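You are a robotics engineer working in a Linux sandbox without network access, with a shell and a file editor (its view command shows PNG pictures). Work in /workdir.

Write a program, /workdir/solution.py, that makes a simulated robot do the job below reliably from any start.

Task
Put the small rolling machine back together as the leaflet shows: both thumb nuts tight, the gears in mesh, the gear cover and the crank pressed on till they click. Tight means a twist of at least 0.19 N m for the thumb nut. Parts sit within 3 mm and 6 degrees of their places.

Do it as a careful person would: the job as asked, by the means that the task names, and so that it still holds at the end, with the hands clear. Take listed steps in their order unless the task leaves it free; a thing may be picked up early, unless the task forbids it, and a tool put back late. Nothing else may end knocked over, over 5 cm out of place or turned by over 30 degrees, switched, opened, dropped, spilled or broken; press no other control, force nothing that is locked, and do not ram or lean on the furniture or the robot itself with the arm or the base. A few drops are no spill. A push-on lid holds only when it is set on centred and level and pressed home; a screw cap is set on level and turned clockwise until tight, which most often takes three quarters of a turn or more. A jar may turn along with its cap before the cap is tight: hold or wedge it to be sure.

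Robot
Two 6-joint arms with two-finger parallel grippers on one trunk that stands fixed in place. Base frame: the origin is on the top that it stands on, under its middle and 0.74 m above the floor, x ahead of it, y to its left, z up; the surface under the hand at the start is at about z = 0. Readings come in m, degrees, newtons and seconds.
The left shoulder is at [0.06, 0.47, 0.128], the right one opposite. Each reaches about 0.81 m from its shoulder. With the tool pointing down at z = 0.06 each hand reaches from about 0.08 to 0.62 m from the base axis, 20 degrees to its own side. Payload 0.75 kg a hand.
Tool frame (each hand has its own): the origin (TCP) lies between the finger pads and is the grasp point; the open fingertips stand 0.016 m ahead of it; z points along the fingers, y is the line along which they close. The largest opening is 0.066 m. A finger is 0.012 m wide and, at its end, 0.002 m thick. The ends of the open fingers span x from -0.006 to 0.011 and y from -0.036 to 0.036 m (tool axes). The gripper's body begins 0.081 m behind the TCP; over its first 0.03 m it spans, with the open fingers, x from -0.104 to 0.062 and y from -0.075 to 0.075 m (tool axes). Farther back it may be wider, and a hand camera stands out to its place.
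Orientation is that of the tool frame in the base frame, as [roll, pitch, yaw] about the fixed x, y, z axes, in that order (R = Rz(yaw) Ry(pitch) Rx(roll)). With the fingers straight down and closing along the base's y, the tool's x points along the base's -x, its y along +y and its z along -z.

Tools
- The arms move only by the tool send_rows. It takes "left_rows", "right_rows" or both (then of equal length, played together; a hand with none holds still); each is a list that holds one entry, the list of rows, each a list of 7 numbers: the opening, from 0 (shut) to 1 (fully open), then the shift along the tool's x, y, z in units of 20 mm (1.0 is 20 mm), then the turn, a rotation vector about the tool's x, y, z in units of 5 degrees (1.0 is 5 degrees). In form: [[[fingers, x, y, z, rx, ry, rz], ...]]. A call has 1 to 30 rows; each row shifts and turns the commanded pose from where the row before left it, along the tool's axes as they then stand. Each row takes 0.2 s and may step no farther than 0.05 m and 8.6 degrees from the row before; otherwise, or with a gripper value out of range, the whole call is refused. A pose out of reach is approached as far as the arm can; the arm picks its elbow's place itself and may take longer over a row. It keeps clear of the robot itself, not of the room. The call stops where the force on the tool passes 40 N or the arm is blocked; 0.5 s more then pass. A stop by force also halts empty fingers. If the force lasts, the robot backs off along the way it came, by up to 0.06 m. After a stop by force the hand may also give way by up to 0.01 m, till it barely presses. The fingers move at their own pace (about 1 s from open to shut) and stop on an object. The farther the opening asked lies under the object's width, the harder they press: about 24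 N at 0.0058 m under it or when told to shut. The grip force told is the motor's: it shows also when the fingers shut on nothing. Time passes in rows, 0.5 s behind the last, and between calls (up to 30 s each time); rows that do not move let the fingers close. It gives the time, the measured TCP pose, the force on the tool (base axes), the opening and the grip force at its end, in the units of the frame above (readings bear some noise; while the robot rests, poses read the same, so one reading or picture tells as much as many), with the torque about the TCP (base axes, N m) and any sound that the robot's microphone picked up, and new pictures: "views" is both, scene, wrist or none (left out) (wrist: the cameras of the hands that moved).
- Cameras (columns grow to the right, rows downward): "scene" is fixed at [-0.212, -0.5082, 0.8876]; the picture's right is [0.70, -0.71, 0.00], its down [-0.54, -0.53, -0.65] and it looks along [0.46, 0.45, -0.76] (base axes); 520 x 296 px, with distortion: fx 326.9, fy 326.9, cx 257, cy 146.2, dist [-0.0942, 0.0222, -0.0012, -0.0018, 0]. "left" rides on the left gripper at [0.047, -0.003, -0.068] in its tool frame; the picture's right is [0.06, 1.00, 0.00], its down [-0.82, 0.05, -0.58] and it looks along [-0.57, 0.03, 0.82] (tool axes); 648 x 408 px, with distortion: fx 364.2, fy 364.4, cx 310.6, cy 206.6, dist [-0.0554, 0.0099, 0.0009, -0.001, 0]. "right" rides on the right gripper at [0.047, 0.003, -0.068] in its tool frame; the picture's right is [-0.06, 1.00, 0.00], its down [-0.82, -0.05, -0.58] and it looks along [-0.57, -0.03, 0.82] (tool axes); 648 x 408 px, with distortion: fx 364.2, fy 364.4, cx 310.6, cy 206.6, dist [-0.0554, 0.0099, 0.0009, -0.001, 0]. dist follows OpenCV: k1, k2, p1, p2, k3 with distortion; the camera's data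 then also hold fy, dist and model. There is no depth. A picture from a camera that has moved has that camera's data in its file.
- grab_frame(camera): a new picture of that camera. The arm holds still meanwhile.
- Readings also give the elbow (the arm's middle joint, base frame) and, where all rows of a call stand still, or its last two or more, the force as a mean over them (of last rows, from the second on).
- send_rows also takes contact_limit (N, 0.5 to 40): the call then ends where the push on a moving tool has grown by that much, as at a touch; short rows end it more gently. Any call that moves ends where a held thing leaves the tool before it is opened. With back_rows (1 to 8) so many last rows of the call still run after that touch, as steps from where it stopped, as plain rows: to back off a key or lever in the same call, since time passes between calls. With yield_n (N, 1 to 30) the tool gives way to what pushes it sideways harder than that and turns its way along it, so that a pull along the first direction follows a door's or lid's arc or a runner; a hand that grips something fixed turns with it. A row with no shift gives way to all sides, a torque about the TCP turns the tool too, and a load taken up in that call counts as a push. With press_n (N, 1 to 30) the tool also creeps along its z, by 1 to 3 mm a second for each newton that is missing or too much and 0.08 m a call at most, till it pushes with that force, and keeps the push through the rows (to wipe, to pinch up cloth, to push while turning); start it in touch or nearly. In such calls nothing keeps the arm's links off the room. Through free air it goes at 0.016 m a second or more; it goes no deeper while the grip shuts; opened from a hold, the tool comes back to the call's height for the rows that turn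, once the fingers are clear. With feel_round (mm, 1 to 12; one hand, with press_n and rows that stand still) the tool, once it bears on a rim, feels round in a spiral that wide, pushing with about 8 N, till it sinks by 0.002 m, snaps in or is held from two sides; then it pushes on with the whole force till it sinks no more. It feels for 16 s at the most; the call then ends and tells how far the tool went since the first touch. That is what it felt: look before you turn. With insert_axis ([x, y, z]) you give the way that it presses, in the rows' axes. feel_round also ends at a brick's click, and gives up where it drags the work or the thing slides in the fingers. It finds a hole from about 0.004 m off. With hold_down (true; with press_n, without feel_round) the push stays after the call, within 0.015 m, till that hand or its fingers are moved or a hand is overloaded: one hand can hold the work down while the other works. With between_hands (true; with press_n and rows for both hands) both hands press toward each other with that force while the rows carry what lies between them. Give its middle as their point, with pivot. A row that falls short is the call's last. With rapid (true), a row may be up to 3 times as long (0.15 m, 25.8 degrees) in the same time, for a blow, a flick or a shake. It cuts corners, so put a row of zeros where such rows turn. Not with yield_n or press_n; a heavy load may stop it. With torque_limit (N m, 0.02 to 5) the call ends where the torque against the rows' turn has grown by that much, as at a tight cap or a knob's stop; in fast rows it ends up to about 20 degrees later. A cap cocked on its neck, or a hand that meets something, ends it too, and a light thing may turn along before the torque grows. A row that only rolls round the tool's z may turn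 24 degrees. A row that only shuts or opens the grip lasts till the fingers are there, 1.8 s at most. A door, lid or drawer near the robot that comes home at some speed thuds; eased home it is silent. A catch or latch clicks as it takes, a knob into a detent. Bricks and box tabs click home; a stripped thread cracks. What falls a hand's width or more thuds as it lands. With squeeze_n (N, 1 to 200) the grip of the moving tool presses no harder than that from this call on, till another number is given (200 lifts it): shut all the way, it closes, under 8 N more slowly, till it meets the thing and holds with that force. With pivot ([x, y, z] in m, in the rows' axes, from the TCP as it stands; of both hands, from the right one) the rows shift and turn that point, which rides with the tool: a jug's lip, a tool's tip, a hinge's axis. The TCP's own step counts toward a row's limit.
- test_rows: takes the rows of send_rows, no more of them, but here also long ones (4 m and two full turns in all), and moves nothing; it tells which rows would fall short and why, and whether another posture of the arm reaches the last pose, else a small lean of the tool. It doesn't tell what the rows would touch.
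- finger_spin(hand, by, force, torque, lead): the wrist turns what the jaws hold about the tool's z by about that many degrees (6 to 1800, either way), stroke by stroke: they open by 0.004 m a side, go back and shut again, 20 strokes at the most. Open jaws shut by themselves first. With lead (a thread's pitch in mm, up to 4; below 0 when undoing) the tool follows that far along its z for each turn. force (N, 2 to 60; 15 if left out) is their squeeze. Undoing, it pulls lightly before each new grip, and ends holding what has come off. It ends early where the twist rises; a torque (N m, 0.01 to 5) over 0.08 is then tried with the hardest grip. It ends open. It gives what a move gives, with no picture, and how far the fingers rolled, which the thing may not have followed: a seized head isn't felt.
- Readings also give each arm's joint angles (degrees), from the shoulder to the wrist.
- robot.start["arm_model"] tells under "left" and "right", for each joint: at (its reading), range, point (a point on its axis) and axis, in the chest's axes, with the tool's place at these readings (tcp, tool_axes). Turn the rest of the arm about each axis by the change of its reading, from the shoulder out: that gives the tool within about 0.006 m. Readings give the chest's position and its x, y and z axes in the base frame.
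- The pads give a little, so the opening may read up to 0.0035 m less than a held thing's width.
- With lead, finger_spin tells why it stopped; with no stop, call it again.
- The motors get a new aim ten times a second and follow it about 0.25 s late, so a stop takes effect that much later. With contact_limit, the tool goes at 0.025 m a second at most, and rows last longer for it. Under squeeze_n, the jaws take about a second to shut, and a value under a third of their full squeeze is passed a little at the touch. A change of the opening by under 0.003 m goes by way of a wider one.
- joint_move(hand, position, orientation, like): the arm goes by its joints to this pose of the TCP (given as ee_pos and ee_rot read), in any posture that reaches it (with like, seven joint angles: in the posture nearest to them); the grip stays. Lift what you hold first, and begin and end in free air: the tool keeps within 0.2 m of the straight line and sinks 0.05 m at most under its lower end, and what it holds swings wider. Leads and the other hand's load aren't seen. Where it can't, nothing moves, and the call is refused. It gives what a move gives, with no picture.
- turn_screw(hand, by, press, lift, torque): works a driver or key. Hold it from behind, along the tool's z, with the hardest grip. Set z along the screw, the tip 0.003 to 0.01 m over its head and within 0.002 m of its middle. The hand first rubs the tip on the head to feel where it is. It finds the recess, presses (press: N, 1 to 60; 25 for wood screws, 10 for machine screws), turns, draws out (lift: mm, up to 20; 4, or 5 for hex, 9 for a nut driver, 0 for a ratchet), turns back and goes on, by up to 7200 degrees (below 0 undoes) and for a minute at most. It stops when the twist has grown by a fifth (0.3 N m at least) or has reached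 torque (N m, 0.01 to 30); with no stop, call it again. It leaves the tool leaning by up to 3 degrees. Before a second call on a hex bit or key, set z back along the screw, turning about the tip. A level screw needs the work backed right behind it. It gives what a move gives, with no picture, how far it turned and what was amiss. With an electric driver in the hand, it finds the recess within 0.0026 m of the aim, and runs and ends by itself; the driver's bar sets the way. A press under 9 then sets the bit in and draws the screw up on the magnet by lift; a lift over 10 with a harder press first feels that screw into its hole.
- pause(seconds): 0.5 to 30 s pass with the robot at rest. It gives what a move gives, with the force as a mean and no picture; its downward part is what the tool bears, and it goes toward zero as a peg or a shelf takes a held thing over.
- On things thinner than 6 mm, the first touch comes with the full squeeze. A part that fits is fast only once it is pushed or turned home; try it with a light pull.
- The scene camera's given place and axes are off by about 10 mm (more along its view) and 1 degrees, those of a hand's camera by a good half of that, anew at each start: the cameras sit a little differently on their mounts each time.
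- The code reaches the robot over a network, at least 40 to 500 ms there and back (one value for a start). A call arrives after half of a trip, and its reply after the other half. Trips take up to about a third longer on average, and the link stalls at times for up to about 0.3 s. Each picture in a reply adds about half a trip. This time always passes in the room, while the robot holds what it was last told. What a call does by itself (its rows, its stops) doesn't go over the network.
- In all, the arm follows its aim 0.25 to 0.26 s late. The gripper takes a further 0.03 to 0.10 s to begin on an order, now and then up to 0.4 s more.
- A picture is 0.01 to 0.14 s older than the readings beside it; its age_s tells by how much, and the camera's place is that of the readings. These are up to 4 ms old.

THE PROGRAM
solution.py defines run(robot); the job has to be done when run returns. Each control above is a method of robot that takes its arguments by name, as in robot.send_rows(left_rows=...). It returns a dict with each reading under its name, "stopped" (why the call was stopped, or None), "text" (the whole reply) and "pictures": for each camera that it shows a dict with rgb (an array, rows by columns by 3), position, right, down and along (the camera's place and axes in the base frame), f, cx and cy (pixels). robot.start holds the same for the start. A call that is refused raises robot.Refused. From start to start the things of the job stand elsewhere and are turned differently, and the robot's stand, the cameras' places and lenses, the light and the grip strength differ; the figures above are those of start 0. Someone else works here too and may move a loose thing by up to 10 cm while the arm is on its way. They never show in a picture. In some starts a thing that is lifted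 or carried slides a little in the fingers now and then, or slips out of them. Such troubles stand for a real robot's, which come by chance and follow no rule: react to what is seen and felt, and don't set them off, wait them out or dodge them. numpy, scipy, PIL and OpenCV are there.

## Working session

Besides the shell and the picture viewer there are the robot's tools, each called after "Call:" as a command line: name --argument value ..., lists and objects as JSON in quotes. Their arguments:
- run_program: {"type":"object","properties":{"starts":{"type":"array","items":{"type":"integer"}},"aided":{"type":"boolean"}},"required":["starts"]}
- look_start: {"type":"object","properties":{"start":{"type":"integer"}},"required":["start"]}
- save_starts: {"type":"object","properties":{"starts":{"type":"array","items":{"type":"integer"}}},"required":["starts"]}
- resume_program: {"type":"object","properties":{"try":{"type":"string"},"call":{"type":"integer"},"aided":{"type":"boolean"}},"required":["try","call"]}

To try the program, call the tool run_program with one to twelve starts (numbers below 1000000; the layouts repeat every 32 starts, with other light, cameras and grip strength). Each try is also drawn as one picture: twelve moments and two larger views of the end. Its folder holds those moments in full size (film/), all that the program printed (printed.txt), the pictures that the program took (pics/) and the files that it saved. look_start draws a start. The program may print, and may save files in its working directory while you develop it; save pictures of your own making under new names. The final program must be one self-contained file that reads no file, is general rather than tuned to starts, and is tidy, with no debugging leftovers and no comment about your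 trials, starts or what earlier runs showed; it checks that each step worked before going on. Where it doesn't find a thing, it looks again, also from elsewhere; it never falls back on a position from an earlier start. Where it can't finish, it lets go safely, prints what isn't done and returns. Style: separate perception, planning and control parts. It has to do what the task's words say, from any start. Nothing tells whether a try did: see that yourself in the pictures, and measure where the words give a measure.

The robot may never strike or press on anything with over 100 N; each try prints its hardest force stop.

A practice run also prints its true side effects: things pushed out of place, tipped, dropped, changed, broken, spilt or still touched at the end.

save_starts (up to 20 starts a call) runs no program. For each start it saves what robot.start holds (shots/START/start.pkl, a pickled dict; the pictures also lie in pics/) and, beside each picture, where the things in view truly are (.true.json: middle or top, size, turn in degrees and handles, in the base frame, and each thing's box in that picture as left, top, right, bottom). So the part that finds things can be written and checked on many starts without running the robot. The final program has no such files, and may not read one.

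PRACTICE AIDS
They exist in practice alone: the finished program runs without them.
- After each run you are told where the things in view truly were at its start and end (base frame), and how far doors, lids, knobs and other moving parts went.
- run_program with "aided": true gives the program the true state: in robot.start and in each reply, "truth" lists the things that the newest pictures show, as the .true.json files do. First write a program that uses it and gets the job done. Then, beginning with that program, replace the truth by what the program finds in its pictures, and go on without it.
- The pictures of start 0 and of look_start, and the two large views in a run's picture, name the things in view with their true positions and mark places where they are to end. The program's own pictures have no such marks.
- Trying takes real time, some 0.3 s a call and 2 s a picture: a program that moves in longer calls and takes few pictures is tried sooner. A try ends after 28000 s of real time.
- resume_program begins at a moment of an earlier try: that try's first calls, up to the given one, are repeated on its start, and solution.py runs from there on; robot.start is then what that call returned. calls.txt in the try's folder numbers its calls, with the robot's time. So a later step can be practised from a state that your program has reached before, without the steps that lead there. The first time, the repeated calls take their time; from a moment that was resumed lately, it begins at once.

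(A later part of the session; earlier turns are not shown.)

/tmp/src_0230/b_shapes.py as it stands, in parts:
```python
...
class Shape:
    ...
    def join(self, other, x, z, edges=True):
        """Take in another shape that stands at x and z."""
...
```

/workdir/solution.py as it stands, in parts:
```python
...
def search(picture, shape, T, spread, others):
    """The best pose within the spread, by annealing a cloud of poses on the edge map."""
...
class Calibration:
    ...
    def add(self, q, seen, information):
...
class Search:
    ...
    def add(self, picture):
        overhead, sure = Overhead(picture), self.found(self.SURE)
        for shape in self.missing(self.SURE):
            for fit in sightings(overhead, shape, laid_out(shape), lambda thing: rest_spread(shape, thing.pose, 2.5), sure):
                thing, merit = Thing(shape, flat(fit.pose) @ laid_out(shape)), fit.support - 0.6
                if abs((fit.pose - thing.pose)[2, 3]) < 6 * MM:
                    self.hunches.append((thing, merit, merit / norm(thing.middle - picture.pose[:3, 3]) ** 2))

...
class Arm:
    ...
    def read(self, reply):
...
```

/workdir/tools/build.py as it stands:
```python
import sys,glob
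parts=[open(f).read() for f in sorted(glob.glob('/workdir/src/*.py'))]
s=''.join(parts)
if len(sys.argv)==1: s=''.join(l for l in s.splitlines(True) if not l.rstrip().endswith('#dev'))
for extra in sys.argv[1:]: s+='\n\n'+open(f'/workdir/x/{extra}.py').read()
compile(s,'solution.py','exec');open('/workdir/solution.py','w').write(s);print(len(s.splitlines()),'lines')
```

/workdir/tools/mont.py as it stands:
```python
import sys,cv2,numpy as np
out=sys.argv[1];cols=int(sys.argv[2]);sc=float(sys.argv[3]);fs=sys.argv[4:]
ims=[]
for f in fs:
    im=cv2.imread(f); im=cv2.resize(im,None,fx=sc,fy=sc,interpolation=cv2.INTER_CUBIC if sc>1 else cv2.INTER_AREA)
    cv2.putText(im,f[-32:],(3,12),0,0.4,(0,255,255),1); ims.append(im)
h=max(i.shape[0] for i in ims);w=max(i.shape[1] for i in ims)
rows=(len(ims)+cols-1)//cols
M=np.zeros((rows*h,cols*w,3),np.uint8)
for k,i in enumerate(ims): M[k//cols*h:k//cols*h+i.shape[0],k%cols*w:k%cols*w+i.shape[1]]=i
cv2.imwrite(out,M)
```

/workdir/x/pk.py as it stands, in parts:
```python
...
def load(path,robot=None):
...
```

```bash
cd /workdir && cat src/l_fit.py src/m_job.py
```

```text
# ---------------------------------------------------------------------------
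# Control: setting a part into the machine
# ---------------------------------------------------------------------------

def machine_spread(machine, across, up, lean, turn):
    return spread_about([0, 0, machine.shape.points[:, 2].mean()], across, across, up, lean, lean, turn)


def see_machine(bench, picture, hiding):
    """Correct the machine's pose by a picture; tells whether it shows the machine there."""
    machine, others = bench.machine, hiding + bench.near(bench.machine)
    middle = machine.shape.points.mean(0)
    level = upright([*apply(machine.pose, middle)[:2], middle[2]], yaw_of(machine.pose)) @ pose(p=-middle)
    fit = track(picture, machine.shape, level, machine_spread(machine, 1, 0.7, 0.2, 0.4),
                machine_spread(machine, 5, 1, 0.3, 3), others)
    if fit.support > 0.55 and fit.count > 30:
        machine.pose = fit.pose
        return True
    return False


def see_fitted(picture, machine, step, yaw):
    """How a part stands off its place, as a pose in the place's frame; None if the picture does not show it."""
    place, shape = machine.pose @ step.place(yaw), step.shape
    guesses = [place @ pose(rot(lean * DEG * Y)) for lean in ((-4, -2, 0, 2, 4) if shape is WIPER else (0,))]
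    fit = max((locate(picture, shape, guess, rest_spread(shape, guess, 0.8, 4, 1), [machine]) for guess in guesses),
              key=lambda fit: fit.evidence)
    say("CHECK", shape.name, "%.2f" % fit.support, six(inv(place) @ fit.pose), fit.count)  #dev
    return inv(place) @ fit.pose if fit.support > 0.5 and fit.count > 15 else None


class Fitting:
    """Takes the part that an arm holds down through the gates of its step; heights are in mm."""

    TRIALS = [(r * np.cos(a), r * np.sin(a), turn) for r, a, turn in
              zip(np.sqrt(np.linspace(-0.6, 7, 40).clip(0)), np.arange(40) * 2.4, itertools.cycle((0, 0, 1, -1, 0)))]

    def __init__(self, crew, arm, step, yaw):
        self.crew, self.bench, self.arm, self.step, self.yaw = crew, crew.bench, arm, step, yaw
        self.top, self.fall, arm.latched = step.rest + step.rise / MM, 0, False

    def tool_at(self, height, x=0, y=0, turn=0):
        turn *= {GEAR: 4, PLATE: 0.3}.get(self.step.shape, 1) * DEG
        place = upright(np.array([self.step.x + x, y, height]) * MM, self.yaw + turn)
        return self.bench.machine.pose @ place @ inv(self.arm.load.pose)

    @property
    def height(self):
        return apply(inv(self.bench.machine.pose), self.arm.held.pose[:3, 3])[2] / MM

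    def tell(self, *words):  #dev
        say("  ", *words, six(inv(self.bench.machine.pose @ upright((self.step.x * MM, 0, 0), self.yaw)) @ self.arm.held.pose), self.arm.force)  #dev

    def run(self):
        """Set the part in; where that fails, it is lifted out of the machine again."""
        self.inspect()
        try:
            for gate, floor in zip(self.step.gates, self.step.gates[1:] + (self.step.rest,)):
                self.pass_gate(gate, floor)
            if self.fall > MM:
                self.descend(self.step.rest + self.fall / MM)
            else:
                self.press_home()
        except Trouble:
            if self.arm.load:
                self.lift_out()
            raise

    def lift_out(self):
        self.arm.move(shift(z=max(self.top - self.height, 0) * MM) @ self.arm.tool, pace=0.006, free=False)

    def see(self):
        picture = self.arm.picture()
        self.arm.see_load(picture, [self.bench.machine])
        return see_machine(self.bench, picture, [self.arm.held])

    def inspect(self):
        """Measure part and machine in one picture from a lookout, and hover over the place."""
        crew, arm, step, machine = self.crew, self.arm, self.step, self.bench.machine
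        berth = step.berth(machine, self.yaw)
        options = place_options(crew.space(arm, hand=hand_on(arm.pinch)), step.shape, inv(arm.load.pose), berth)
        self.fall = (options[0][1] - berth.pose)[2, 3] if options else berth.falls[-1]
        if options:
            self.yaw = yaw_of(inv(machine.pose) @ options[0][1])
        elif not is_tall(step.shape):
            raise Trouble("the %s cannot be set in as it is held" % step.shape.name)
        lookouts = plan_inspection(crew.space(arm), arm.preview, machine, machine_spread(machine, 4, 1, 0.3, 1.5),
                                   np.array([step.x, 0, step.gates[-1]]) * MM, self.tool_at(self.top))
        for lookout, rise in itertools.islice(lookouts, 4):
            crew.go(arm, arm.joints_for(lookout))
            if self.see():
                arm.move(shift(z=rise) @ self.tool_at(self.top))
                arm.move(self.tool_at(self.top))
                return
        crew.find_machine()
        raise Trouble("the machine is not where it was")

    def look_again(self, gate, n):
        """Before a new try at a gate: the part may have given way in the fingers."""
        if gate == self.step.gates[0] and n % (4 if is_tall(self.step.shape) else 8) == 0:
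            self.lift_out()
            self.inspect()
        elif not is_tall(self.step.shape):
            self.hover(gate + 3, (0, 0, 0), False, 0)
            self.see()

    def hover(self, height, trial, free, tries):
        """Hold the part at a height over its place; tells whether it got down there."""
        T = self.tool_at(height, *trial)
        self.descend(height + 12)
        self.arm.move(T, pace=0.005, free=False)
        if self.height > height + 3.5 and self.arm.force[2] > 8:
            self.tell("NOTE blocked")  #dev
            self.arm.move(self.tool_at(self.height + 4), free=False)
            return False
        self.arm.settle(T, 0.6 * MM, 1.5 * MM, point=self.arm.load.pose[:3, 3], tries=tries, free=free)
        return True

    def descend(self, height):
        """Go down a stretch on which nothing should be in the way."""
        while self.height > height + 4:
            goal = max(height, self.height - 20)
            self.arm.move(self.tool_at(goal), pace=0.006, free=False)
            if self.height > goal + 7:
                raise Trouble("the %s is stuck on its way down" % self.step.shape.name)
            if goal == height:
                break

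    def pass_gate(self, gate, floor):
        """Peck lightly at a gate, a little to all sides if need be, until the part goes through."""
        free = gate == self.step.gates[0]
        for n, trial in enumerate(self.TRIALS):
            if n:
                self.look_again(gate, n)
            if self.hover(gate + 3, trial, free, 6 if free else 2) and self.sinks(gate, floor, trial):
                return
        raise Trouble("the %s does not go in" % self.step.shape.name)

    def sinks(self, gate, floor, trial):
        """Lower the part by stages into a gate that has free way down to a floor; tells whether it follows."""
        self.tell("hover")  #dev
        stages = [(gate - 3.5, gate - 1.2), (gate - 6.5, max(gate - 3, floor + 2.3))]
        for n, (aim, height) in enumerate(stages + [(gate - 11.5, gate - 7)] * (gate - floor > 14)):
            self.arm.move(self.tool_at(aim, *trial), pace=0.003, free=False)
            self.tell(*(("on",) if n else ("PECK", gate)))  #dev
            if self.height > height and (n or self.arm.force[2] > 3):
                return False
        return True

    def press_home(self):
        arm, step = self.arm, self.step
        self.descend(step.rest + 8)
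        for depth in (3, 6, 9, 13, 17, 22):
            arm.move(self.tool_at(step.rest - depth), pace=0.003, free=False)
            self.tell("seat", depth)  #dev
            if arm.latched if step.clicks else self.height < step.rest + 2 or depth > 6:
                break
        else:
            raise Trouble("the %s does not click home" % step.shape.name)
        # A light pull undoes the click, so such a part is let go while it is still pressed.
        arm.move(shift(z=-2 * MM) @ arm.tool if step.clicks else self.tool_at(self.height + 0.5), free=False)


class NutDriver:
    """Turns a nut down its thread, stroke by stroke, and tightens it."""

    OPENING, SEATED, TIGHT = 0.031, 0.15, 0.22

    def __init__(self, crew, nut):
        self.crew, self.bench, self.nut = crew, crew.bench, nut
        plans = [(*plan_stroke(crew.space(arm, nut, hand=hand_shape(24, 7)), nut.pose), arm) for arm in crew.arms]
        _, self.grips, self.arm = min(plans, key=lambda plan: plan[0])
        say("stroke plans", ["%.1f" % plan[0] for plan in plans], self.grips and (len(self.grips), 180 - lean_of(self.grips[0]) / DEG))  #dev
        if self.grips is None:
            raise Trouble("no arm can turn the thumb nut")

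    def run(self):
        arm = self.arm
        arm.set_fingers(self.OPENING + 5 * MM)
        self.crew.go(arm, arm.joints_for(shift(z=0.03) @ self.nut.pose @ self.grips[0]))
        self.see(4)
        arm.move(self.nut.pose @ self.grips[0])
        turned, tight = 0, False
        while turned < 14 * 360 * DEG and not tight:
            seated, angle = self.stroke(self.grips, torque_limit=self.SEATED)
            tight = seated and self.tighten()
            turned += angle + 2 * np.pi * seated
        arm.move(shift(z=0.03) @ arm.tool)
        if not tight:
            raise Trouble("the thumb nut does not get tight")

    def see(self, across):
        nut = self.nut
        fit = locate(self.arm.picture(), NUT, nut.pose, rest_spread(NUT, nut.pose, across, 1, 0.1), [self.bench.machine])
        if fit.support > 0.5:
            place = np.r_[fit.pose[:2, 3], np.clip(fit.pose[2, 3], PLATE_TOP * MM, (PLATE_TOP + THREAD) * MM)]
            nut.pose = pose(nut.pose[:3, :3], place)
            say("   nut at", fit.pose[:3, 3] / MM)  #dev

    def stroke(self, grips, **limit):
        """Grip the nut, turn through these grips and go back open; gives whether the twist rose so far, and the angle."""
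        arm = self.arm
        self.see(1.5)
        arm.settle(self.nut.pose @ grips[0], 0.8 * MM, 1.0 * MM, 2 * DEG, PAD * Z, 4)
        arm.set_fingers(0)
        if abs(arm.opening - PINCHES[NUT][0].width * MM) > 3.5 * MM:
            raise Trouble("the fingers do not find the thumb nut")
        joints, before = [arm.joints_for(self.nut.pose @ grip) for grip in grips], arm.tool
        stopped = arm.follow(joints[1:], free=False, **limit) or ""
        angle = -yaw_of(arm.tool @ inv(before)) % (2 * np.pi)
        say("  stroke %.0f" % (angle / DEG), limit, stopped[:50], arm.torque, arm.force, arm.opening)  #dev
        arm.set_fingers(self.OPENING)
        here = np.argmin([travel(q, arm.q) for q in joints])
        arm.follow(joints[here:0:-1 if grips is self.grips else -3] + joints[:1])
        return "torque" in stopped, angle if angle < 350 * DEG else 0

    def tighten(self):
        """Turn slowly until the twist has twice been well over what is asked; tells whether it got there."""
        grips = [upright((0, 0, 0), -2.5 * DEG * k) @ self.grips[0] @ shift(-2.5 * MM) for k in range(20)]
        reached = 0
        for _ in range(6):
            reached += self.stroke(grips, torque_limit=self.TIGHT)[0]
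            if reached == 2:
                # A stop twists back a little, so the last stroke runs on until the fingers slip.
                self.stroke(grips[:12])
                return True
        return False


def nudge_wiper(crew, step):
    """Push a wiper that leans outward in its slot upright with the shut fingertips."""
    machine, side = crew.bench.machine, np.sign(step.x)
    plans = [(*plan_nudge(crew.space(arm, hand=hand_shape(0)), machine.pose, side), arm) for arm in crew.arms]
    _, poses, arm = min(plans, key=lambda plan: plan[0])
    if poses is None:
        raise Trouble("no arm can reach the wiper that leans")
    arm.set_fingers(0)
    crew.go(arm, arm.joints_for(poses[0]))
    before = machine.pose
    see_machine(crew.bench, arm.picture(), [])
    outside, beside, pushed = (machine.pose @ inv(before) @ T for T in poses)
    near = blend(beside, outside, 0.25)
    arm.move(near)
    arm.settle(near, 0.7 * MM, 2 * MM, DEG)
    for T in (beside, pushed, pushed, beside):
        arm.move(T, pace=0.002)
        say("NOTE nudge" if T is pushed else "  nudge", arm.side, apply(inv(machine.pose) @ arm.tool, [4 * MM, 0, 16 * MM]) / MM, arm.force)  #dev
    arm.move(outside)


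# ---------------------------------------------------------------------------
# Control: the steps of the leaflet
# ---------------------------------------------------------------------------

class Job:
    def __init__(self, robot):
        self.crew = Crew(robot)
        self.bench, self.fetcher = self.crew.bench, Fetcher(self.crew)
        self.done, self.gear_turn = 0, 0.0

    def run(self):
        Survey(self.crew).run()
        self.assemble()

    def assemble(self):
        for step in STEPS[self.done:]:
            keep(self, "step %d %s" % (self.done, step.shape.name))  #dev
            self.do(step)
            self.done += 1
            self.bench.machine.shape = machine_shape(self.done)
            if step.shape is WIPER:
                self.straighten(step)
        keep(self, "step 15 wipers")  #dev
        for step in STEPS:
            if step.shape is WIPER:
                self.straighten(step)

    def goal(self, step):
        return step.berth(self.bench.machine, self.yaw_for(step))

    def yaw_for(self, step):
        """A part's turn in the machine; the second gear's teeth go between those of the first."""
        return TOOTH / 2 - self.gear_turn if step.shape is GEAR and step.x < 0 else 0.0

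    def do(self, step):
        self.fetcher = Fetcher(self.crew)
        for _ in range(6):
            try:
                part = self.set_in(step)
            except Dropped as drop:
                say("DROPPED", step.shape.name, drop.part.middle / MM)  #dev
                self.fetcher.find_again(step.shape, drop.part.middle)
                continue
            if part and self.sits(step, part):
                if step.shape is NUT:
                    NutDriver(self.crew, part).run()
                self.bench.parts.remove(part)
                return
        raise Trouble("the %s does not sit in its place" % step.shape.name)

    def set_in(self, step):
        """Fetch a part, set it into the machine and let go of it; gives the part, or None if it was put back."""
        twins = [self.goal(later) for later in STEPS[self.done + 1:] if later.shape is step.shape]
        arm = self.fetcher.fetch(step.shape, self.goal(step), twins[0] if twins else None)
        for _ in range(3):
            try:
                Fitting(self.crew, arm, step, self.yaw_for(step)).run()
                break
            except Dropped:
                raise
            except Trouble:
                say("NOTE", short_trace())  #dev
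                continue
        else:
            self.fetcher.put_down(arm, self.fetcher.source)
            return None
        part = arm.let_go()
        self.bench.parts.append(part)
        arm.move(shift(z=max(clearing(part, arm.tool), step.rise if step.rise < 0.06 else 0)) @ arm.tool)
        return part

    def measure(self, step, yaw, is_right):
        """How a part stands off its place, from looks across the machine; None if it is not seen there.

        One look will do if it shows the part right; else the middle one of three counts.
        """
        crew, machine, arm, offs = self.crew, self.bench.machine, self.crew.active, []
        arm.set_fingers(FULL_OPENING)
        across = wrap(yaw_of(machine.pose) + np.pi / 2 - yaw_to(arm.chain.shoulder - machine.middle), np.pi)
        for bearing in across + np.array([0, np.pi, 0.7, -0.7]):
            middle = Thing(step.shape, machine.pose @ step.place(yaw)).middle
            picture = crew.look(arm, middle, 0.24 if is_tall(step.shape) else 0.18, bearing, 0.7)
            if picture and see_machine(self.bench, picture, []):
                off = see_fitted(picture, Thing(machine_shape(self.done, step), machine.pose), step, yaw)
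                offs += [] if off is None else [untwist(off)]
                if len(offs) == 3 or len(offs) == 1 and is_right(twist(offs[0])):
                    break
        return twist(np.median(offs, 0)) if offs else None

    def sits(self, step, part):
        """Look whether a part sits in its place, and note where it is."""
        shape, machine = step.shape, self.bench.machine
        yaw, fast = yaw_of(inv(machine.pose) @ part.pose), self.crew.active.latched or not step.clicks

        def is_home(off):
            return off[2, 3] < (2.5 if shape is PLATE else 3.5) * MM and (shape is not CRANK or abs(yaw + yaw_of(off)) < 4 * DEG)

        off = self.measure(step, yaw, is_home)
        if off is None:
            return not self.lies_about(part) and fast
        part.pose = machine.pose @ step.place(yaw) @ off
        if shape is GEAR and step.x > 0:
            self.gear_turn = yaw + yaw_of(off)
        return fast and is_home(off)

    def lies_about(self, part):
        """Whether a part that was felt to go home but is not seen there lies on the table; it is then entered there."""
        try:
            part.pose = self.crew.look_for(part.shape, part.middle, self.bench.things(part), most=6).pose
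        except Trouble:
            return False
        return True

    def straighten(self, step):
        """A wiper can stay leaning outward in its slot; it is then pushed upright."""
        def stands(off):
            return np.sign(step.x) * apply(off, WIPER.bounds.mean(0))[0] < 2 * MM

        for _ in range(4):
            off = self.measure(step, 0.0, stands)
            if off is None or stands(off):
                return
            nudge_wiper(self.crew, step)
        raise Trouble("a wiper does not stay upright")

    def stand_clear(self):
        """Put back what a hand still holds, and move it away from the machine."""
        for arm in self.crew.arms:
            if arm.load:
                self.fetcher.put_down(arm, self.fetcher.source)
        if self.crew.active:
            self.crew.park(self.crew.active)


def run(robot):
    job = Job(robot)
    for stage in (job.run, job.stand_clear):
        try:
            stage()
        except Exception as trouble:
            left = [step.shape.name for step in STEPS[job.done:]]
            print("Stopped: %s. Not fitted: %s." % (trouble, ", ".join(left) or "nothing"))
```

```bash
cd /workdir && cat src/i_arm.py src/f_bench.py
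```

```text
# ---------------------------------------------------------------------------
# Control: one arm
# ---------------------------------------------------------------------------

FULL_OPENING = 0.066


class Dropped(Trouble):
    """A part has left the fingers."""

    def __init__(self, part):
        super().__init__("the %s slipped out of the fingers" % part.shape.name)
        self.part = part


class Arm:
    """Moves an arm by its joints, allowing for their friction, and takes its pictures."""

    PLAY = np.array([0.35, 0.48, 0.41, 0.16, 0.12, 0.33]) * DEG
    STILL = np.array([0.1, 0.1, 0.13, 0.1, 0.1, 0.15]) * DEG

    def __init__(self, robot, side):
        self.robot, self.side = robot, side
        shoulder = np.add(robot.start["chest position"], robot.start["arm_model"][side]["point"][1])
        self.chain = Chain(side, shoulder)
        self.read(robot.start)
        self.mount = inv(self.chain.forward(self.q)) @ Picture(robot.start["pictures"][side]).pose
        self.aim, self.aim_known, self.drift, self.grip = self.q, False, np.zeros(6), 1.0
        self.load, self.pinch, self.last_picture, self.latched = None, None, None, False

    def read(self, reply):
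        self.reply = reply
        R = Rotation.from_euler("xyz", reply[self.side + "_ee_rot"], degrees=True).as_matrix()
        rough = np.delete(reply[self.side + "_joint angles"], 2) * DEG
        q = self.chain.inverse(pose(R, reply[self.side + "_ee_pos"]))
        self.q = q if q is not None and np.abs(q - rough).max() < DEG else rough
        self.opening = reply[self.side + "_opening"]
        self.force = np.array(reply[self.side + "_contact_force"])
        self.torque = np.array(reply[self.side + "_wrist_torque"])

    @property
    def tool(self):
        return self.chain.true_pose(self.q)

    @property
    def held(self):
        """The load where it is now."""
        return Thing(self.load.shape, self.tool @ self.load.pose)

    def bias(self, q):
        """How far a joint's aim must lie from it to bear the arm's weight."""
        upper, _, hand = self.chain.levers(q)
        prior = [0, -0.68 - 0.5 * upper - 0.4 * hand, -0.47 - 0.7 * upper + 0.6 * hand, 0, 0.2 * upper - hand, 0]
        return np.array(prior) * DEG + self.drift

    def take_aim(self, aim):
        """Give the arm an aim outright, so that the rows go on from a known one; tells whether it took it."""
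        T = self.chain.forward(aim)
        angles = Rotation.from_matrix(T[:3, :3]).as_euler("xyz", degrees=True)
        try:
            self.read(self.robot.joint_move(hand=self.side, position=T[:3, 3].tolist(), orientation=angles.tolist(),
                                            like=list(self.reply[self.side + "_joint angles"])))
        except self.robot.Refused:
            return False
        self.aim, self.aim_known, self.drift = aim, True, np.zeros(6)
        return True

    def draw_in(self):
        """Take a first aim, a little up and with the elbow well bent."""
        here = self.chain.forward(self.q)
        for back in (0.0, 0.03, 0.06, 0.09, 0.12):
            inward = unit((self.chain.shoulder - here[:3, 3]) * [1, 1, 0])
            aim = self.chain.inverse(pose(p=0.025 * Z + back * inward) @ here)
            if aim is not None and aim[2] > 45 * DEG and self.take_aim(aim):
                return

    def rows_along(self, aims, pace):
        rows, last = [], self.aim
        for q in aims:
            n = 1
            while True:
                poses = [self.chain.forward(last + (q - last) * i / n) for i in range(n + 1)]
                steps = np.array([untwist(inv(A) @ B) for A, B in zip(poses, poses[1:])])
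                excess = max(norm(steps[:, :3]).max() / pace, norm(steps[:, 3:]).max() / (8.3 * DEG))
                if excess <= 1:
                    break
                n = max(n + 1, int(n * excess))
            for i, step in enumerate(steps):
                row = np.r_[self.grip, step[:3] / 0.02, step[3:] / (5 * DEG)]
                rows.append((row.tolist(), last + (q - last) * (i + 1) / n))
            last = q
        return rows

    def send(self, aims, pace=0.04, **options):
        """Send the joints through these aims; tells why the arm stopped, if it did."""
        rows = self.rows_along(aims, pace)
        for first in range(0, len(rows), 30):
            batch = rows[first:first + 30]
            self.read(self.robot.send_rows(**{self.side + "_rows": [[row for row, _ in batch]]}, **options))
            stopped = self.reply["stopped"] or ("out of reach" if "out of reach" in self.reply["text"] else None)
            self.aim, self.aim_known = (self.q, False) if stopped else (batch[-1][1], self.aim_known)
            for sound in re.findall(r"\b(?:snap|click|pop)\b", self.reply["text"]):
                self.latched = sound != "pop"
            if self.load and self.opening < 0.4 * self.pinch.width * MM:
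                part, self.load = self.held, None
                raise Dropped(part)
            if stopped:
                return stopped
        return None

    def follow(self, path, free=True, **options):
        """Go through joint readings, with the aim ahead of each joint by its friction."""
        aims, last, sense = [], self.q, np.zeros(6)
        for q in path:
            moves = np.abs(q - last) > self.STILL
            sense = np.where(moves, np.sign(q - last), sense)
            aims.append(q + self.bias(q) + sense * self.PLAY)
            last = np.where(moves, q, last)
        stopped = self.send(aims + aims[-1:], **options)
        if free and not stopped:
            lead = self.aim - self.q - self.bias(self.q)
            expected = np.where(sense != 0, sense * self.PLAY, np.clip(lead, -self.PLAY, self.PLAY))
            self.drift = np.clip(self.drift + 0.55 * (lead - expected), -2.5 * DEG, 2.5 * DEG)
        return stopped

    def joints_for(self, T):
        q = self.chain.joints_for(T)
        if q is None:
            raise Trouble("a pose is out of reach")
        return q

    def move(self, T, pace=0.012, **options):
        """Move the tool straight to a pose."""
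        A = self.tool
        n = int(max(norm(T[:3, 3] - A[:3, 3]) / (0.8 * pace), norm(untwist(inv(A) @ T)[3:]) / (6 * DEG))) + 1
        return self.follow([self.joints_for(blend(A, T, (i + 1) / n)) for i in range(n)], **options)

    def settle(self, T, across=0.9 * MM, up=1.0 * MM, turn=0.6 * DEG, point=(0, 0, 0), tries=6, free=True):
        """Repeat a move until a point of the tool is near enough; the demand eases with each try."""
        for n in range(tries):
            miss, ease = apply(T, point) - apply(self.tool, point), 1 + 0.12 * n
            if norm(miss[:2]) < across * ease and abs(miss[2]) < up * ease \
                    and norm(untwist(inv(T) @ self.tool)[3:]) < turn * ease:
                break
            self.follow([self.joints_for(T)], free)

    def set_fingers(self, opening, **options):
        self.grip = float(np.clip(opening / FULL_OPENING, 0, 1))
        self.send([self.aim] * 2, **options)

    def let_go(self):
        """Open the fingers a little; gives the load as it was left."""
        part, self.load = self.held, None
        self.set_fingers(self.opening + RELEASE)
        return part

    def see_load(self, picture, others=(), fresh=False):
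        """Find how the load sits in the fingers now."""
        shape, place = self.load.shape, self.load.pose
        axis = place[:3, 2 if abs(place[1, 2]) < 0.7 else 0]
        closing = unit(Y - axis[1] * axis)
        pinch = inv(place) @ pose(np.c_[np.cross(closing, axis), closing, axis], PAD)
        turn = 3 if shape in (GEAR, CRANK) else 0.5
        tight = (1, 0.3, 1, 0.4, 0.7, turn) if fresh else (0.4, 0.1, 0.5, 0.1, 0.2, turn / 3)
        fit = track(picture, shape, self.tool @ place, spread_about(pinch, *tight),
                    spread_about(pinch, 2, 0.3, 3, 0.4, 3, turn), others)
        if fit.support > 0.45:
            self.load.pose = inv(self.tool) @ fit.pose
        return fit.support > 0.45

    def picture(self):
        self.send([self.aim], views="wrist")
        picture = self.last_picture = Picture(self.reply["pictures"][self.side])
        picture.pose, picture.joints = self.tool @ self.mount, self.q
        picture.mask_fingers(self.mount, self.opening)
        return picture

    def preview(self, q):
        """The last picture's frame, moved to where the camera stands at these joints."""
        picture = copy.copy(self.last_picture)
        picture.pose = self.chain.true_pose(q) @ self.mount
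        return picture


class Bench:
    """What is known of the table and the things on it."""

    FOG = 0.185

    def __init__(self, shoulders):
        self.fixtures = [Thing(MAST, np.eye(4))] + [Thing(FOOT, shift(x, y)) for x, y, _ in shoulders]
        self.parts, self.machine, self.rack = [], None, None
        self.table = TableMap()
        self.floor = self.FOG
        self.read_map()

    def read_map(self):
        self.table.clear(self.things())
        self.wall, self.clutter = self.table.wall(), self.table.obstacles()

    def things(self, *skip):
        return [thing for thing in self.fixtures + self.parts + [self.machine, self.rack] if thing and thing not in skip]

    def near(self, thing):
        """The things that may hide this one."""
        return [other for other in self.things(thing) if other.distance(thing.middle) < 0.15]

    def points(self, *skip):
        return np.vstack([self.clutter] + [thing.skin for thing in self.things(*skip)])
```

```bash
cd /workdir
cat > tools/lint.py <<'E'
# undefined / unused names and long lines in solution.py
import ast,builtins,symtable,re,collections
s=open('/workdir/solution.py').read();t=ast.parse(s)
top=symtable.symtable(s,'s','exec');G={x.get_name() for x in top.get_symbols() if x.is_assigned() or x.is_imported() or x.is_namespace()}
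used=set()
def walk(tb):
    for x in tb.get_symbols():
        if x.is_referenced() and (x.is_global() or tb is top):
            used.add(x.get_name())
            if x.get_name() not in G and not hasattr(builtins,x.get_name()): print('undefined',x.get_name(),tb.get_name(),tb.get_lineno())
        if tb is not top and tb.get_type()=='function' and x.is_local() and not x.is_referenced() and not x.get_name().startswith(('_','.')) and x.get_name()!='self':
            def inner(c): return any(y.get_name()==x.get_name() and y.is_free() for y in c.get_symbols()) or any(inner(d) for d in c.get_children())
            if not any(inner(c) for c in tb.get_children()): print('unused local',x.get_name(),tb.get_name(),tb.get_lineno())
    for c in tb.get_children(): walk(c)
walk(top)
print('unused globals',sorted(G-used))
words=collections.Counter(re.findall(r'\w+',s))
for c in ast.walk(t):
    if isinstance(c,ast.ClassDef):
        for f in c.body:
            if isinstance(f,ast.FunctionDef) and not f.name.startswith('__') and not re.search(r'\.'+f.name+r'\b',s): print('unused method',c.name,f.name)
L=s.splitlines();print(len(L),'lines; over 120:',[i+1 for i,l in enumerate(L) if len(l)>120])
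E
python tools/build.py && python tools/lint.py; grep -n "say(\|six(\|keep(\|open(" solution.py | head
```

```text
2820 lines
unused local a solid_corners 328
unused local flip symmetries 348
unused local here slopes 948
unused local quality found 1153
unused local shapes missing 1166
unused local picture resting_fits 1204
unused local shape resting_fits 1204
unused local known resting_fits 1204
unused local pictures rack_guesses 1250
unused local foot obstacles 1323
unused local low obstacles 1323
unused local far obstacles 1323
unused local skip things 1357
unused local active next_view 1569
unused local T column_cost 1630
unused local shape passes 1661
unused local up passes 1661
unused local source drafts 1676
unused local room table_berths 1723
unused local farness table_berths 1723
unused local side plan_nudge 1814
unused local face plan_nudge 1814
unused local T plan_nudge 1814
unused local side nudge_wiper 2663
unused globals ['run']
unused method Chain jacobian
2820 lines; over 120: [542, 960, 1043, 1087, 1148, 1358, 1554, 1583, 1690, 1693, 1698, 1713, 1757, 1778, 1817, 1824, 2203, 2213, 2319, 2354, 2356, 2392, 2415, 2419, 2629, 2635, 2774]
```

Call:
run_program --starts '[80,86,83,82]'

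```text
start 80: the program ran to its end; ended at 1454 s after 898 calls; force stops 0; side effects: none; picture: runs/051_start80/film.png
truly, at the start (base frame, m): end housing middle [0.235, 0.057, 0.078], turned 24.0 degrees; long roller middle [0.304, 0.402, 0.093], turned -104.0 degrees; short roller middle [0.29, 0.343, 0.085], turned -104.0 degrees; side plate middle [0.368, -0.099, 0.015], turned -65.0 degrees; blue wiper middle [0.236, 0.418, 0.066], turned -104.0 degrees; spacer tube middle [0.276, 0.285, 0.075], turned -104.0 degrees; nylon bush middle [0.096, -0.061, 0.007], turned 141.0 degrees; brass gear middle [0.395, 0.079, 0.005], turned -6.0 degrees; blue wiper middle [0.222, 0.36, 0.066], turned -104.0 degrees; spacer tube middle [0.208, 0.302, 0.075], turned -104.0 degrees; thumb nut middle [0.067, -0.132, 0.009], turned 15.0 degrees; thumb nut middle [0.158, 0.168, 0.009], turned 15.0 degrees; gear cover middle [0.399, -0.23, 0.013], turned 164.0 degrees; crank middle [0.368, 0.175, 0.018], turned 168.0 degrees; pine rest middle [0.368, -0.099, 0.006], turned -65.0 degrees; pine parts block middle [0.256, 0.352, 0.02], turned -104.0 degrees
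truly, at the end (base frame, m): end housing middle [0.232, 0.062, 0.078], turned 21.0 degrees; long roller middle [0.244, 0.067, 0.099], turned 127.0 degrees; short roller middle [0.219, 0.058, 0.091], turned 126.0 degrees; side plate middle [0.232, 0.062, 0.139], turned 20.0 degrees; blue wiper middle [0.202, 0.051, 0.074], turned 21.0 degrees; spacer tube middle [0.282, 0.081, 0.081], turned -40.0 degrees; blue wiper middle [0.261, 0.074, 0.074], turned -159.0 degrees; spacer tube middle [0.181, 0.044, 0.081], turned 128.0 degrees; thumb nut middle [0.181, 0.043, 0.15], turned -30.0 degrees; thumb nut middle [0.282, 0.081, 0.15], turned 66.0 degrees; gear cover middle [0.232, 0.062, 0.155], turned -160.0 degrees; crank middle [0.275, 0.078, 0.187], turned 20.0 degrees; clear barrel middle [0.29, -0.51, 0.056], turned -90.0 degrees; knurled head middle [0.28, -0.43, 0.011], turned -90.0 degrees; teal end cap middle [0.27, -0.365, 0.008], turned 90.0 degrees; pine parts block middle [0.253, 0.354, 0.02], turned -104.0 degrees

start 86: the program ran to its end; ended at 1590 s after 925 calls; force stops 0; side effects: none; picture: runs/051_start86/film.png
truly, at the start (base frame, m): end housing middle [0.318, 0.026, 0.078], turned 80.0 degrees; long roller middle [0.233, 0.398, 0.093], turned -84.0 degrees; short roller middle [0.24, 0.339, 0.085], turned -84.0 degrees; side plate middle [0.427, -0.067, 0.015], turned -93.0 degrees; blue wiper middle [0.164, 0.391, 0.066], turned -84.0 degrees; spacer tube middle [0.247, 0.279, 0.075], turned -84.0 degrees; nylon bush middle [0.159, 0.066, 0.007], turned 99.0 degrees; brass gear middle [0.292, -0.149, 0.005], turned -22.0 degrees; blue wiper middle [0.17, 0.331, 0.066], turned -84.0 degrees; spacer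 tube middle [0.177, 0.271, 0.075], turned -84.0 degrees; nylon bush middle [0.201, 0.056, 0.007], turned 108.0 degrees; brass gear middle [0.405, 0.097, 0.005], turned 2.0 degrees; thumb nut middle [0.4, -0.205, 0.009], turned 151.0 degrees; thumb nut middle [0.132, -0.299, 0.009], turned -149.0 degrees; gear cover middle [0.262, -0.25, 0.013], turned -161.0 degrees; crank middle [0.395, 0.203, 0.018], turned -103.0 degrees
truly, at the end (base frame, m): end housing middle [0.324, 0.039, 0.078], turned 84.0 degrees; long roller middle [0.326, 0.053, 0.099], turned -141.0 degrees; short roller middle [0.323, 0.026, 0.091], turned 38.0 degrees; side plate middle [0.324, 0.04, 0.139], turned -97.0 degrees; blue wiper middle [0.32, 0.008, 0.074], turned -96.0 degrees; spacer tube middle [0.33, 0.093, 0.081], turned -128.0 degrees; blue wiper middle [0.327, 0.071, 0.074], turned 84.0 degrees; spacer tube middle [0.318, -0.014, 0.081], turned 127.0 degrees; thumb nut middle [0.318, -0.014, 0.15], turned 128.0 degrees; thumb nut middle [0.33, 0.093, 0.15], turned -176.0 degrees; gear cover middle [0.324, 0.04, 0.155], turned -96.0 degrees; crank middle [0.329, 0.086, 0.187], turned 84.0 degrees; clear barrel middle [0.34, -0.51, 0.056], turned -90.0 degrees; knurled head middle [0.33, -0.43, 0.011], turned -90.0 degrees; teal end cap middle [0.32, -0.365, 0.008], turned 90.0 degrees; brass die middle [0.24, -0.52, 0.006], turned -90.0 degrees

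start 83: the program ran to its end; ended at 1098 s after 611 calls; force stops 0; side effects: none; picture: runs/051_start83/film.png
truly, at the start (base frame, m): end housing middle [0.399, 0.272, 0.078], turned 95.0 degrees; long roller middle [0.276, 0.414, 0.093], turned -109.0 degrees; short roller middle [0.256, 0.357, 0.085], turned -109.0 degrees; side plate middle [0.398, 0.005, 0.015], turned -84.0 degrees; blue wiper middle [0.208, 0.432, 0.066], turned -109.0 degrees; spacer tube middle [0.236, 0.3, 0.075], turned -109.0 degrees; nylon bush middle [0.367, 0.137, 0.007], turned 28.0 degrees; brass gear middle [0.234, -0.191, 0.005], turned -86.0 degrees; blue wiper middle [0.19, 0.38, 0.066], turned -109.0 degrees; spacer tube middle [0.17, 0.323, 0.075], turned -109.0 degrees; nylon bush middle [0.186, 0.109, 0.007], turned -76.0 degrees; brass gear middle [0.14, 0.089, 0.005], turned -113.0 degrees; thumb nut middle [0.117, -0.123, 0.009], turned -152.0 degrees; thumb nut middle [0.182, 0.215, 0.009], turned 96.0 degrees; gear cover middle [0.253, -0.003, 0.013], turned 52.0 degrees; crank middle [0.278, 0.15, 0.018], turned -105.0 degrees
truly, at the end (base frame, m): end housing middle [0.388, 0.266, 0.078], turned 102.0 degrees; long roller middle [0.385, 0.279, 0.099], turned -138.0 degrees; short roller middle [0.391, 0.253, 0.091], turned -138.0 degrees; side plate middle [0.388, 0.266, 0.139], turned -78.0 degrees; blue wiper middle [0.382, 0.297, 0.074], turned -78.0 degrees; spacer tube middle [0.376, 0.318, 0.081], turned -120.0 degrees; nylon bush middle [0.391, 0.253, 0.143], turned 1.0 degrees; brass gear middle [0.234, -0.191, 0.005], turned -86.0 degrees; blue wiper middle [0.395, 0.234, 0.074], turned 101.0 degrees; spacer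 tube middle [0.399, 0.213, 0.081], turned -105.0 degrees; nylon bush middle [0.385, 0.279, 0.143], turned -63.0 degrees; brass gear middle [0.14, 0.089, 0.005], turned -113.0 degrees; thumb nut middle [0.4, 0.213, 0.15], turned -144.0 degrees; thumb nut middle [0.377, 0.318, 0.15], turned 96.0 degrees; gear cover middle [0.253, -0.003, 0.013], turned 52.0 degrees; crank middle [0.278, 0.15, 0.018], turned -105.0 degrees
Stopped: the fingers do not find the thumb nut. Not fitted: thumb nut, brass gear, brass gear, gear cover, crank.

start 82: the program ran to its end; ended at 1589 s after 976 calls; force stops 0; side effects: none; picture: runs/051_start82/film.png
truly, at the start (base frame, m): end housing middle [0.332, 0.062, 0.078], turned -19.0 degrees; long roller middle [0.307, 0.381, 0.093], turned -90.0 degrees; short roller middle [0.307, 0.321, 0.085], turned -90.0 degrees; side plate middle [0.356, -0.113, 0.015], turned -107.0 degrees; blue wiper middle [0.237, 0.381, 0.066], turned -90.0 degrees; spacer tube middle [0.308, 0.261, 0.075], turned -90.0 degrees; nylon bush middle [0.184, 0.107, 0.007], turned -97.0 degrees; brass gear middle [0.221, 0.175, 0.005], turned -69.0 degrees; blue wiper middle [0.237, 0.321, 0.066], turned -90.0 degrees; spacer tube middle [0.238, 0.261, 0.075], turned -90.0 degrees; nylon bush middle [0.227, 0.042, 0.007], turned 68.0 degrees; brass gear middle [0.155, -0.105, 0.005], turned 163.0 degrees; thumb nut middle [0.214, -0.221, 0.009], turned -175.0 degrees; thumb nut middle [0.052, -0.116, 0.009], turned 35.0 degrees; gear cover middle [0.229, -0.13, 0.013], turned 76.0 degrees; crank middle [0.413, 0.25, 0.018], turned 90.0 degrees
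truly, at the end (base frame, m): end housing middle [0.338, 0.071, 0.078], turned -11.0 degrees; long roller middle [0.352, 0.069, 0.099], turned -117.0 degrees; short roller middle [0.325, 0.073, 0.091], turned -87.0 degrees; side plate middle [0.338, 0.072, 0.139], turned -11.0 degrees; blue wiper middle [0.307, 0.077, 0.074], turned -10.0 degrees; spacer tube middle [0.391, 0.061, 0.081], turned 42.0 degrees; blue wiper middle [0.37, 0.065, 0.074], turned -11.0 degrees; spacer tube middle [0.285, 0.082, 0.081], turned -53.0 degrees; thumb nut middle [0.285, 0.082, 0.15], turned 130.0 degrees; thumb nut middle [0.391, 0.061, 0.15], turned 161.0 degrees; gear cover middle [0.338, 0.072, 0.155], turned 169.0 degrees; crank middle [0.384, 0.063, 0.187], turned -10.0 degrees; clear barrel middle [0.29, -0.51, 0.056], turned -90.0 degrees; knurled head middle [0.28, -0.43, 0.011], turned -90.0 degrees; teal end cap middle [0.27, -0.365, 0.008], turned 90.0 degrees; pine parts block middle [0.271, 0.322, 0.02], turned -90.0 degrees
```

```bash
cd /workdir && ls runs/051_start83 runs/051_start83/pics | tail -30; tail -45 runs/051_start83/calls.txt | cut -c1-260
```

```text
550_left.json
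550_left.png
561_left.json
561_left.png
564_left.json
564_left.png
571_left.json
571_left.png
573_left.json
573_left.png
587_left.json
587_left.png
590_left.json
590_left.png
592_left.json
592_left.png
602_left.json
602_left.png
614_left.json
614_left.png
624_left.json
624_left.png
633_left.json
633_left.png
643_left.json
643_left.png
651_left.json
651_left.png
661_left.json
661_left.png
567 985.6 s send_rows
568 986.4 s send_rows
569 987.5 s send_rows
570 988.5 s send_rows
571 989.7 s send_rows
572 996.3 s send_rows
573 999.5 s send_rows
574 1000.7 s send_rows
575 1007.3 s send_rows
576 1010.7 s send_rows
577 1011.5 s send_rows
578 1012.6 s send_rows
579 1013.6 s send_rows
580 1014.6 s send_rows
581 1015.8 s send_rows
582 1022.4 s send_rows
583 1025.5 s send_rows
584 1026.7 s send_rows
585 1033.3 s send_rows
586 1036.8 s send_rows
587 1037.6 s send_rows
588 1039.0 s send_rows
589 1045.5 s send_rows
590 1048.8 s send_rows
591 1050.0 s send_rows
592 1056.6 s send_rows
593 1060.0 s send_rows
594 1060.8 s send_rows
595 1061.8 s send_rows
596 1062.9 s send_rows
597 1063.8 s send_rows
598 1065.0 s send_rows
599 1071.7 s send_rows
600 1075.1 s send_rows
601 1076.3 s send_rows
602 1082.9 s send_rows
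603 1086.3 s send_rows
604 1087.1 s send_rows
605 1088.2 s send_rows
606 1089.2 s send_rows
607 1090.2 s send_rows
608 1091.2 s send_rows
609 1092.6 s send_rows
610 1096.8 s send_rows
611 1097.6 s joint_move
```

```bash
cd /workdir && ls runs/051_start83/ ; P=runs/051_start83/pics; ls $P | grep png | tail -14 | tr '\n' ' '; python tools/mont.py v/a.png 3 0.8 $(ls $P/*.png | tail -9)
```

```text
calls.txt
film
film.png
pics
printed.txt
solution.py
561_left.png 564_left.png 571_left.png 573_left.png 587_left.png 590_left.png 592_left.png 602_left.png 614_left.png 624_left.png 633_left.png 643_left.png 651_left.png 661_left.png 
```

View /workdir/v/a.png

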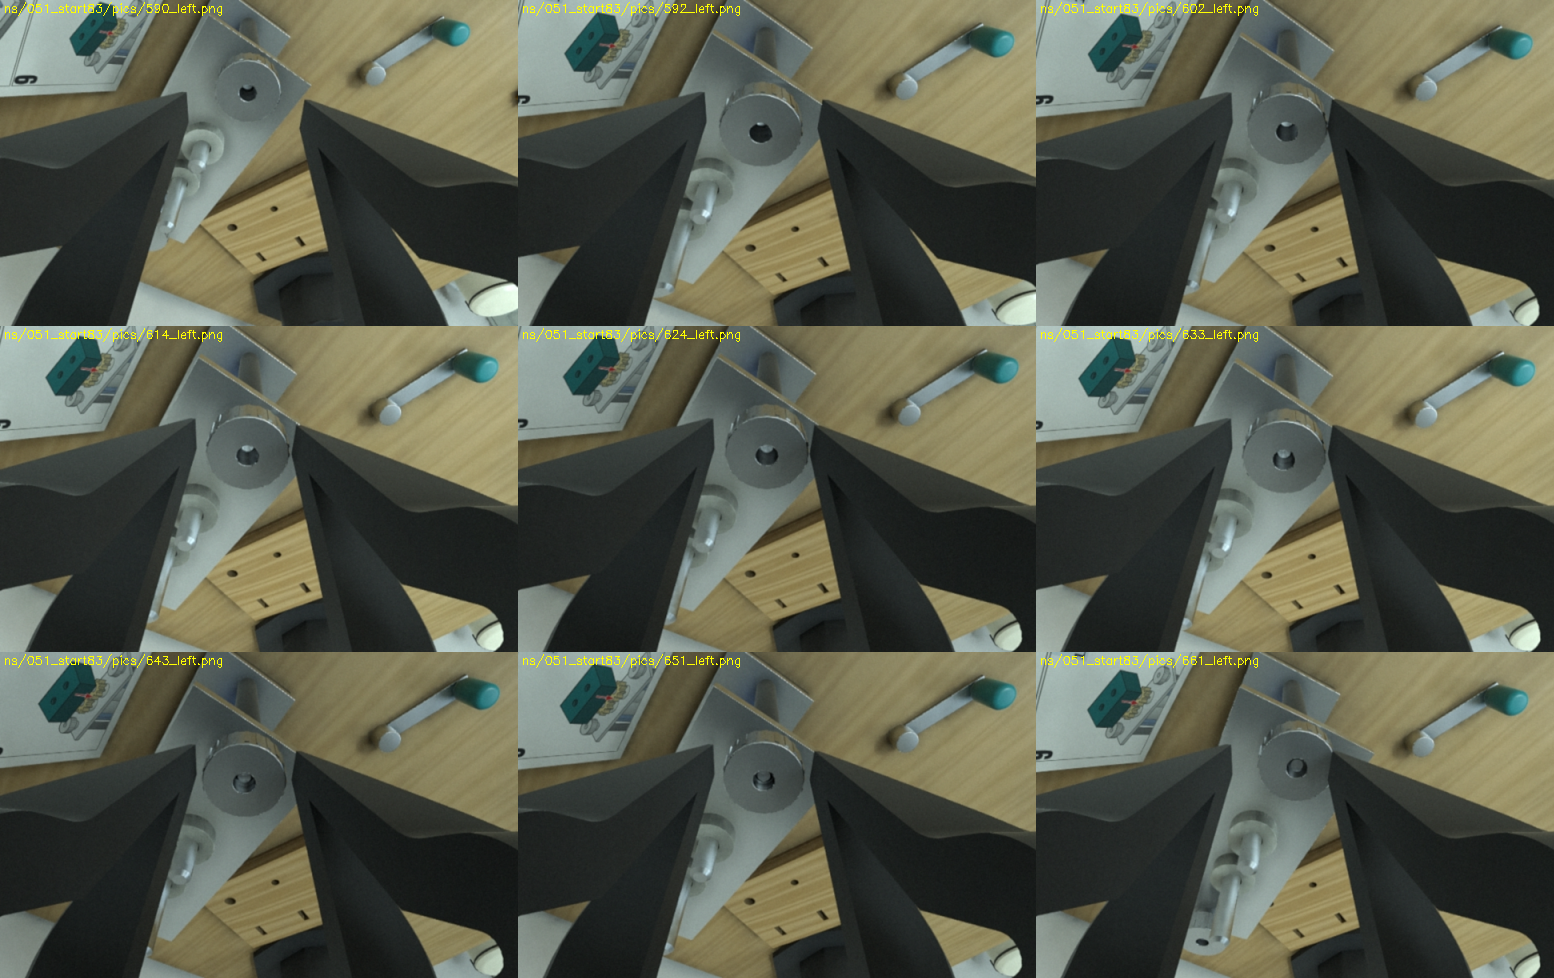

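```bash
cd /workdir && cat tools/ld.py; cat > tools/hmove.py <<'E'
# when does the housing move (aided runs)? hmove.py 050
import sys,glob,pickle,numpy as np
for d in sorted(glob.glob('/workdir/runs/%s*'%sys.argv[1])):
    S=pickle.load(open(d+'/shots.pkl','rb'));L=[l.split() for l in open(d+'/log.txt') if l.strip()]
    last=None;print(d[-12:])
    for s in S:
        h=[t for t in s['truth'] if t['name']=='end housing']
        if not h: continue
        p=np.r_[np.array(h[0]['centre'][:2])*1e3,h[0]['yaw']]
        if last is not None:
            dp=p-last[0];dp[2]=(dp[2]+180)%360-180
            if np.abs(dp).max()>float(sys.argv[2]):
                ev=[' '.join(w[1:4]) +('*' if 'torque grew' in ' '.join(w) or 'twist' in ' '.join(w) else '') for w in L if w[0].isdigit() and last[1]<=int(w[0])<=s['n'] and w[1] in('stroke','STATE','PECK','seat','NOTE','pick')]
                print('  ',last[1],s['n'],dp.round(1),ev[-4:])
        last=(p,s['n'])
E
python tools/hmove.py 050 1.5
```

```text
import glob,pickle,sys,time,json
exec(''.join(open(f).read() for f in sorted(glob.glob('/workdir/src/*.py'))))
exec(open('/workdir/x/pk.py').read())
def say(*a): pass
def true_pose(t): return upright([*t['centre'][:2],t['foot_top_z'][0]],t['yaw']*DEG)@shift(-.0327*(t['name']=='crank'))
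np.set_printoptions(precision=2,suppress=True,linewidth=200)
def six(D): return np.r_[D[:3,3]/MM,rotvec(D[:3,:3])/DEG]
def pic(s):
    p=Picture(s['data']|(dict(rgb=cv2.imdecode(s['jpg'],1)) if 'jpg' in s else {}));p.pose=s['pose'];p.joints=s['q'];p.mask_fingers(inv(s['tool'])@s['pose'],s['opening']);return p
def draw(p,items,sc=3,half=None,centre=None,others=(),gain=1):
    im=cv2.resize(np.clip(p.rgb[:,:,::-1].astype(float)*gain,0,255).astype(np.uint8),None,fx=sc,fy=sc,interpolation=cv2.INTER_CUBIC);allp=[]
    for k,(sh,T,*o) in enumerate(items):
        pts=visible_edges(p,sh,T,o[0] if o else others)[0]
        if not len(pts): continue
        u=p.pixels(apply(T,pts));ok=p.shows(apply(T,pts));allp.append(u[ok])
        for a in u[ok]: cv2.circle(im,tuple(((a+.5)*sc*8-4).astype(int)),8,[(0,0,255),(0,255,0),(255,0,255),(0,255,255)][k%4],-1,cv2.LINE_AA,3)
    if half:
        c=np.array(centre) if centre is not None else (np.vstack(allp).mean(0) if sum(map(len,allp)) else p.centre);c=(c*sc).astype(int);h=int(half*sc)
        im=np.pad(im,((h,h),(h,h),(0,0)))[c[1]:c[1]+2*h,c[0]:c[0]+2*h]
    return im
def sheet(ims,cols,out):
    h=max(i.shape[0] for i in ims);w=max(i.shape[1] for i in ims);ims=[np.pad(i,((0,h-i.shape[0]),(0,w-i.shape[1]),(0,0))) for i in ims]
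    while len(ims)%cols: ims.append(ims[0]*0)
    cv2.imwrite(out,np.vstack([np.hstack(ims[i:i+cols]) for i in range(0,len(ims),cols)]))
def label(im,t): im=np.ascontiguousarray(im);cv2.putText(im,t,(3,13),0,.45,(0,255,255),1);return im
def dims(build,x0,pics,T0,sig=(2,2,.2,.1,.1,.01),psig=.7,cam=(.4,.4,.4,.1,.1,.1)):
    x=np.array(x0,float);n=len(x);m=len(pics);g=np.zeros(6);c=np.zeros((m,6))
    P=np.r_[np.broadcast_to(psig,n),sigmas(*sig),np.tile(sigmas(*cam),m)]
    f=[locate(p,build(*x),T0,np.diag(sigmas(*sig))) for p in pics];T0=max(f,key=lambda a:a.support*min(a.count,60)).pose
    for it,reach in enumerate((5,4,3,3,2,2,2,1.5,1.5)):
        H=np.diag(P**-2.);b=-np.r_[x-x0,g,c.ravel()]/P**2;sh=build(*x);res=[]
        for i,p in enumerate(pics):
            T=T0@twist(g+c[i]);eye=apply(inv(T),p.pose[:3,3]);pts,tan,sg=sh.edges(eye);ok=~sh.hides(pts,eye,-.35*MM)&p.shows(apply(T,pts))
            if ok.sum()<5: continue
            u,nr,J=linearise(p,T,pts[ok],tan[ok]);off,st=p.find_edges(u,nr,sg[ok],np.full(len(u),float(reach)));A=np.zeros((len(u),len(P)))
            for k in range(n):
                for e in(1e-3,-1e-3):
                    p2=build(*(x+np.eye(n)[k]*e)).edges(eye)[0]
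                    if len(p2)==len(pts): A[:,k]=(J[:,:3]*(p2-pts)[ok]).sum(1)/e;break
            A[:,n:n+6]=J;A[:,n+6+6*i:n+12+6*i]=J;w=st**2/(st**2+14**2)/.3**2/(1+(off/(.5*reach))**2)**2
            H+=A.T@(A*w[:,None]);b+=A.T@(w*off);res.append(np.mean((abs(off)<.9)*np.minimum(st/16,1)))
        d=np.linalg.solve(H,b);x=x+d[:n];g=g+d[n:n+6];c=c+d[n+6:].reshape(m,6)
    print('x',x,'sd',np.sqrt(np.diag(np.linalg.inv(H)))[:n],'sup',np.array(res),'pose',six(T0@twist(g)))
    return build(*x),[T0@twist(g+c[i]) for i in range(m)]

def truths(S):
    T=[]
    for s in S:
        for t in s['truth']:
            if 'centre' in t and not any(u['name']==t['name'] and norm(np.subtract(u['centre'],t['centre']))<.005 for u in T): T.append(t)
    tr={}
    for t in T: tr.setdefault(t['name'],[]).append(upright([*t['centre'][:2],t['foot_top_z'][0]],t['yaw']*DEG)@shift(-.0327*(t['name']=='crank')))
    return tr
/050_start15
   475 482 [-1.  2. -1.] ["stroke 330 {'torque_limit':"]
/050_start25
   589 595 [-3.  1. -3.] ["stroke 9 {'torque_limit':*"]
/050_start26
/050_start27
/050_start28
   640 648 [1. 2. 2.] ["stroke 295 {'torque_limit':*"]
   662 671 [-6.  1. -6.] ['stroke 26 {}', 'STATE step 11']
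/050_start29
   562 571 [-1.  1. -2.] ["stroke 315 {'torque_limit':"]
/050_start30
/050_start31
```

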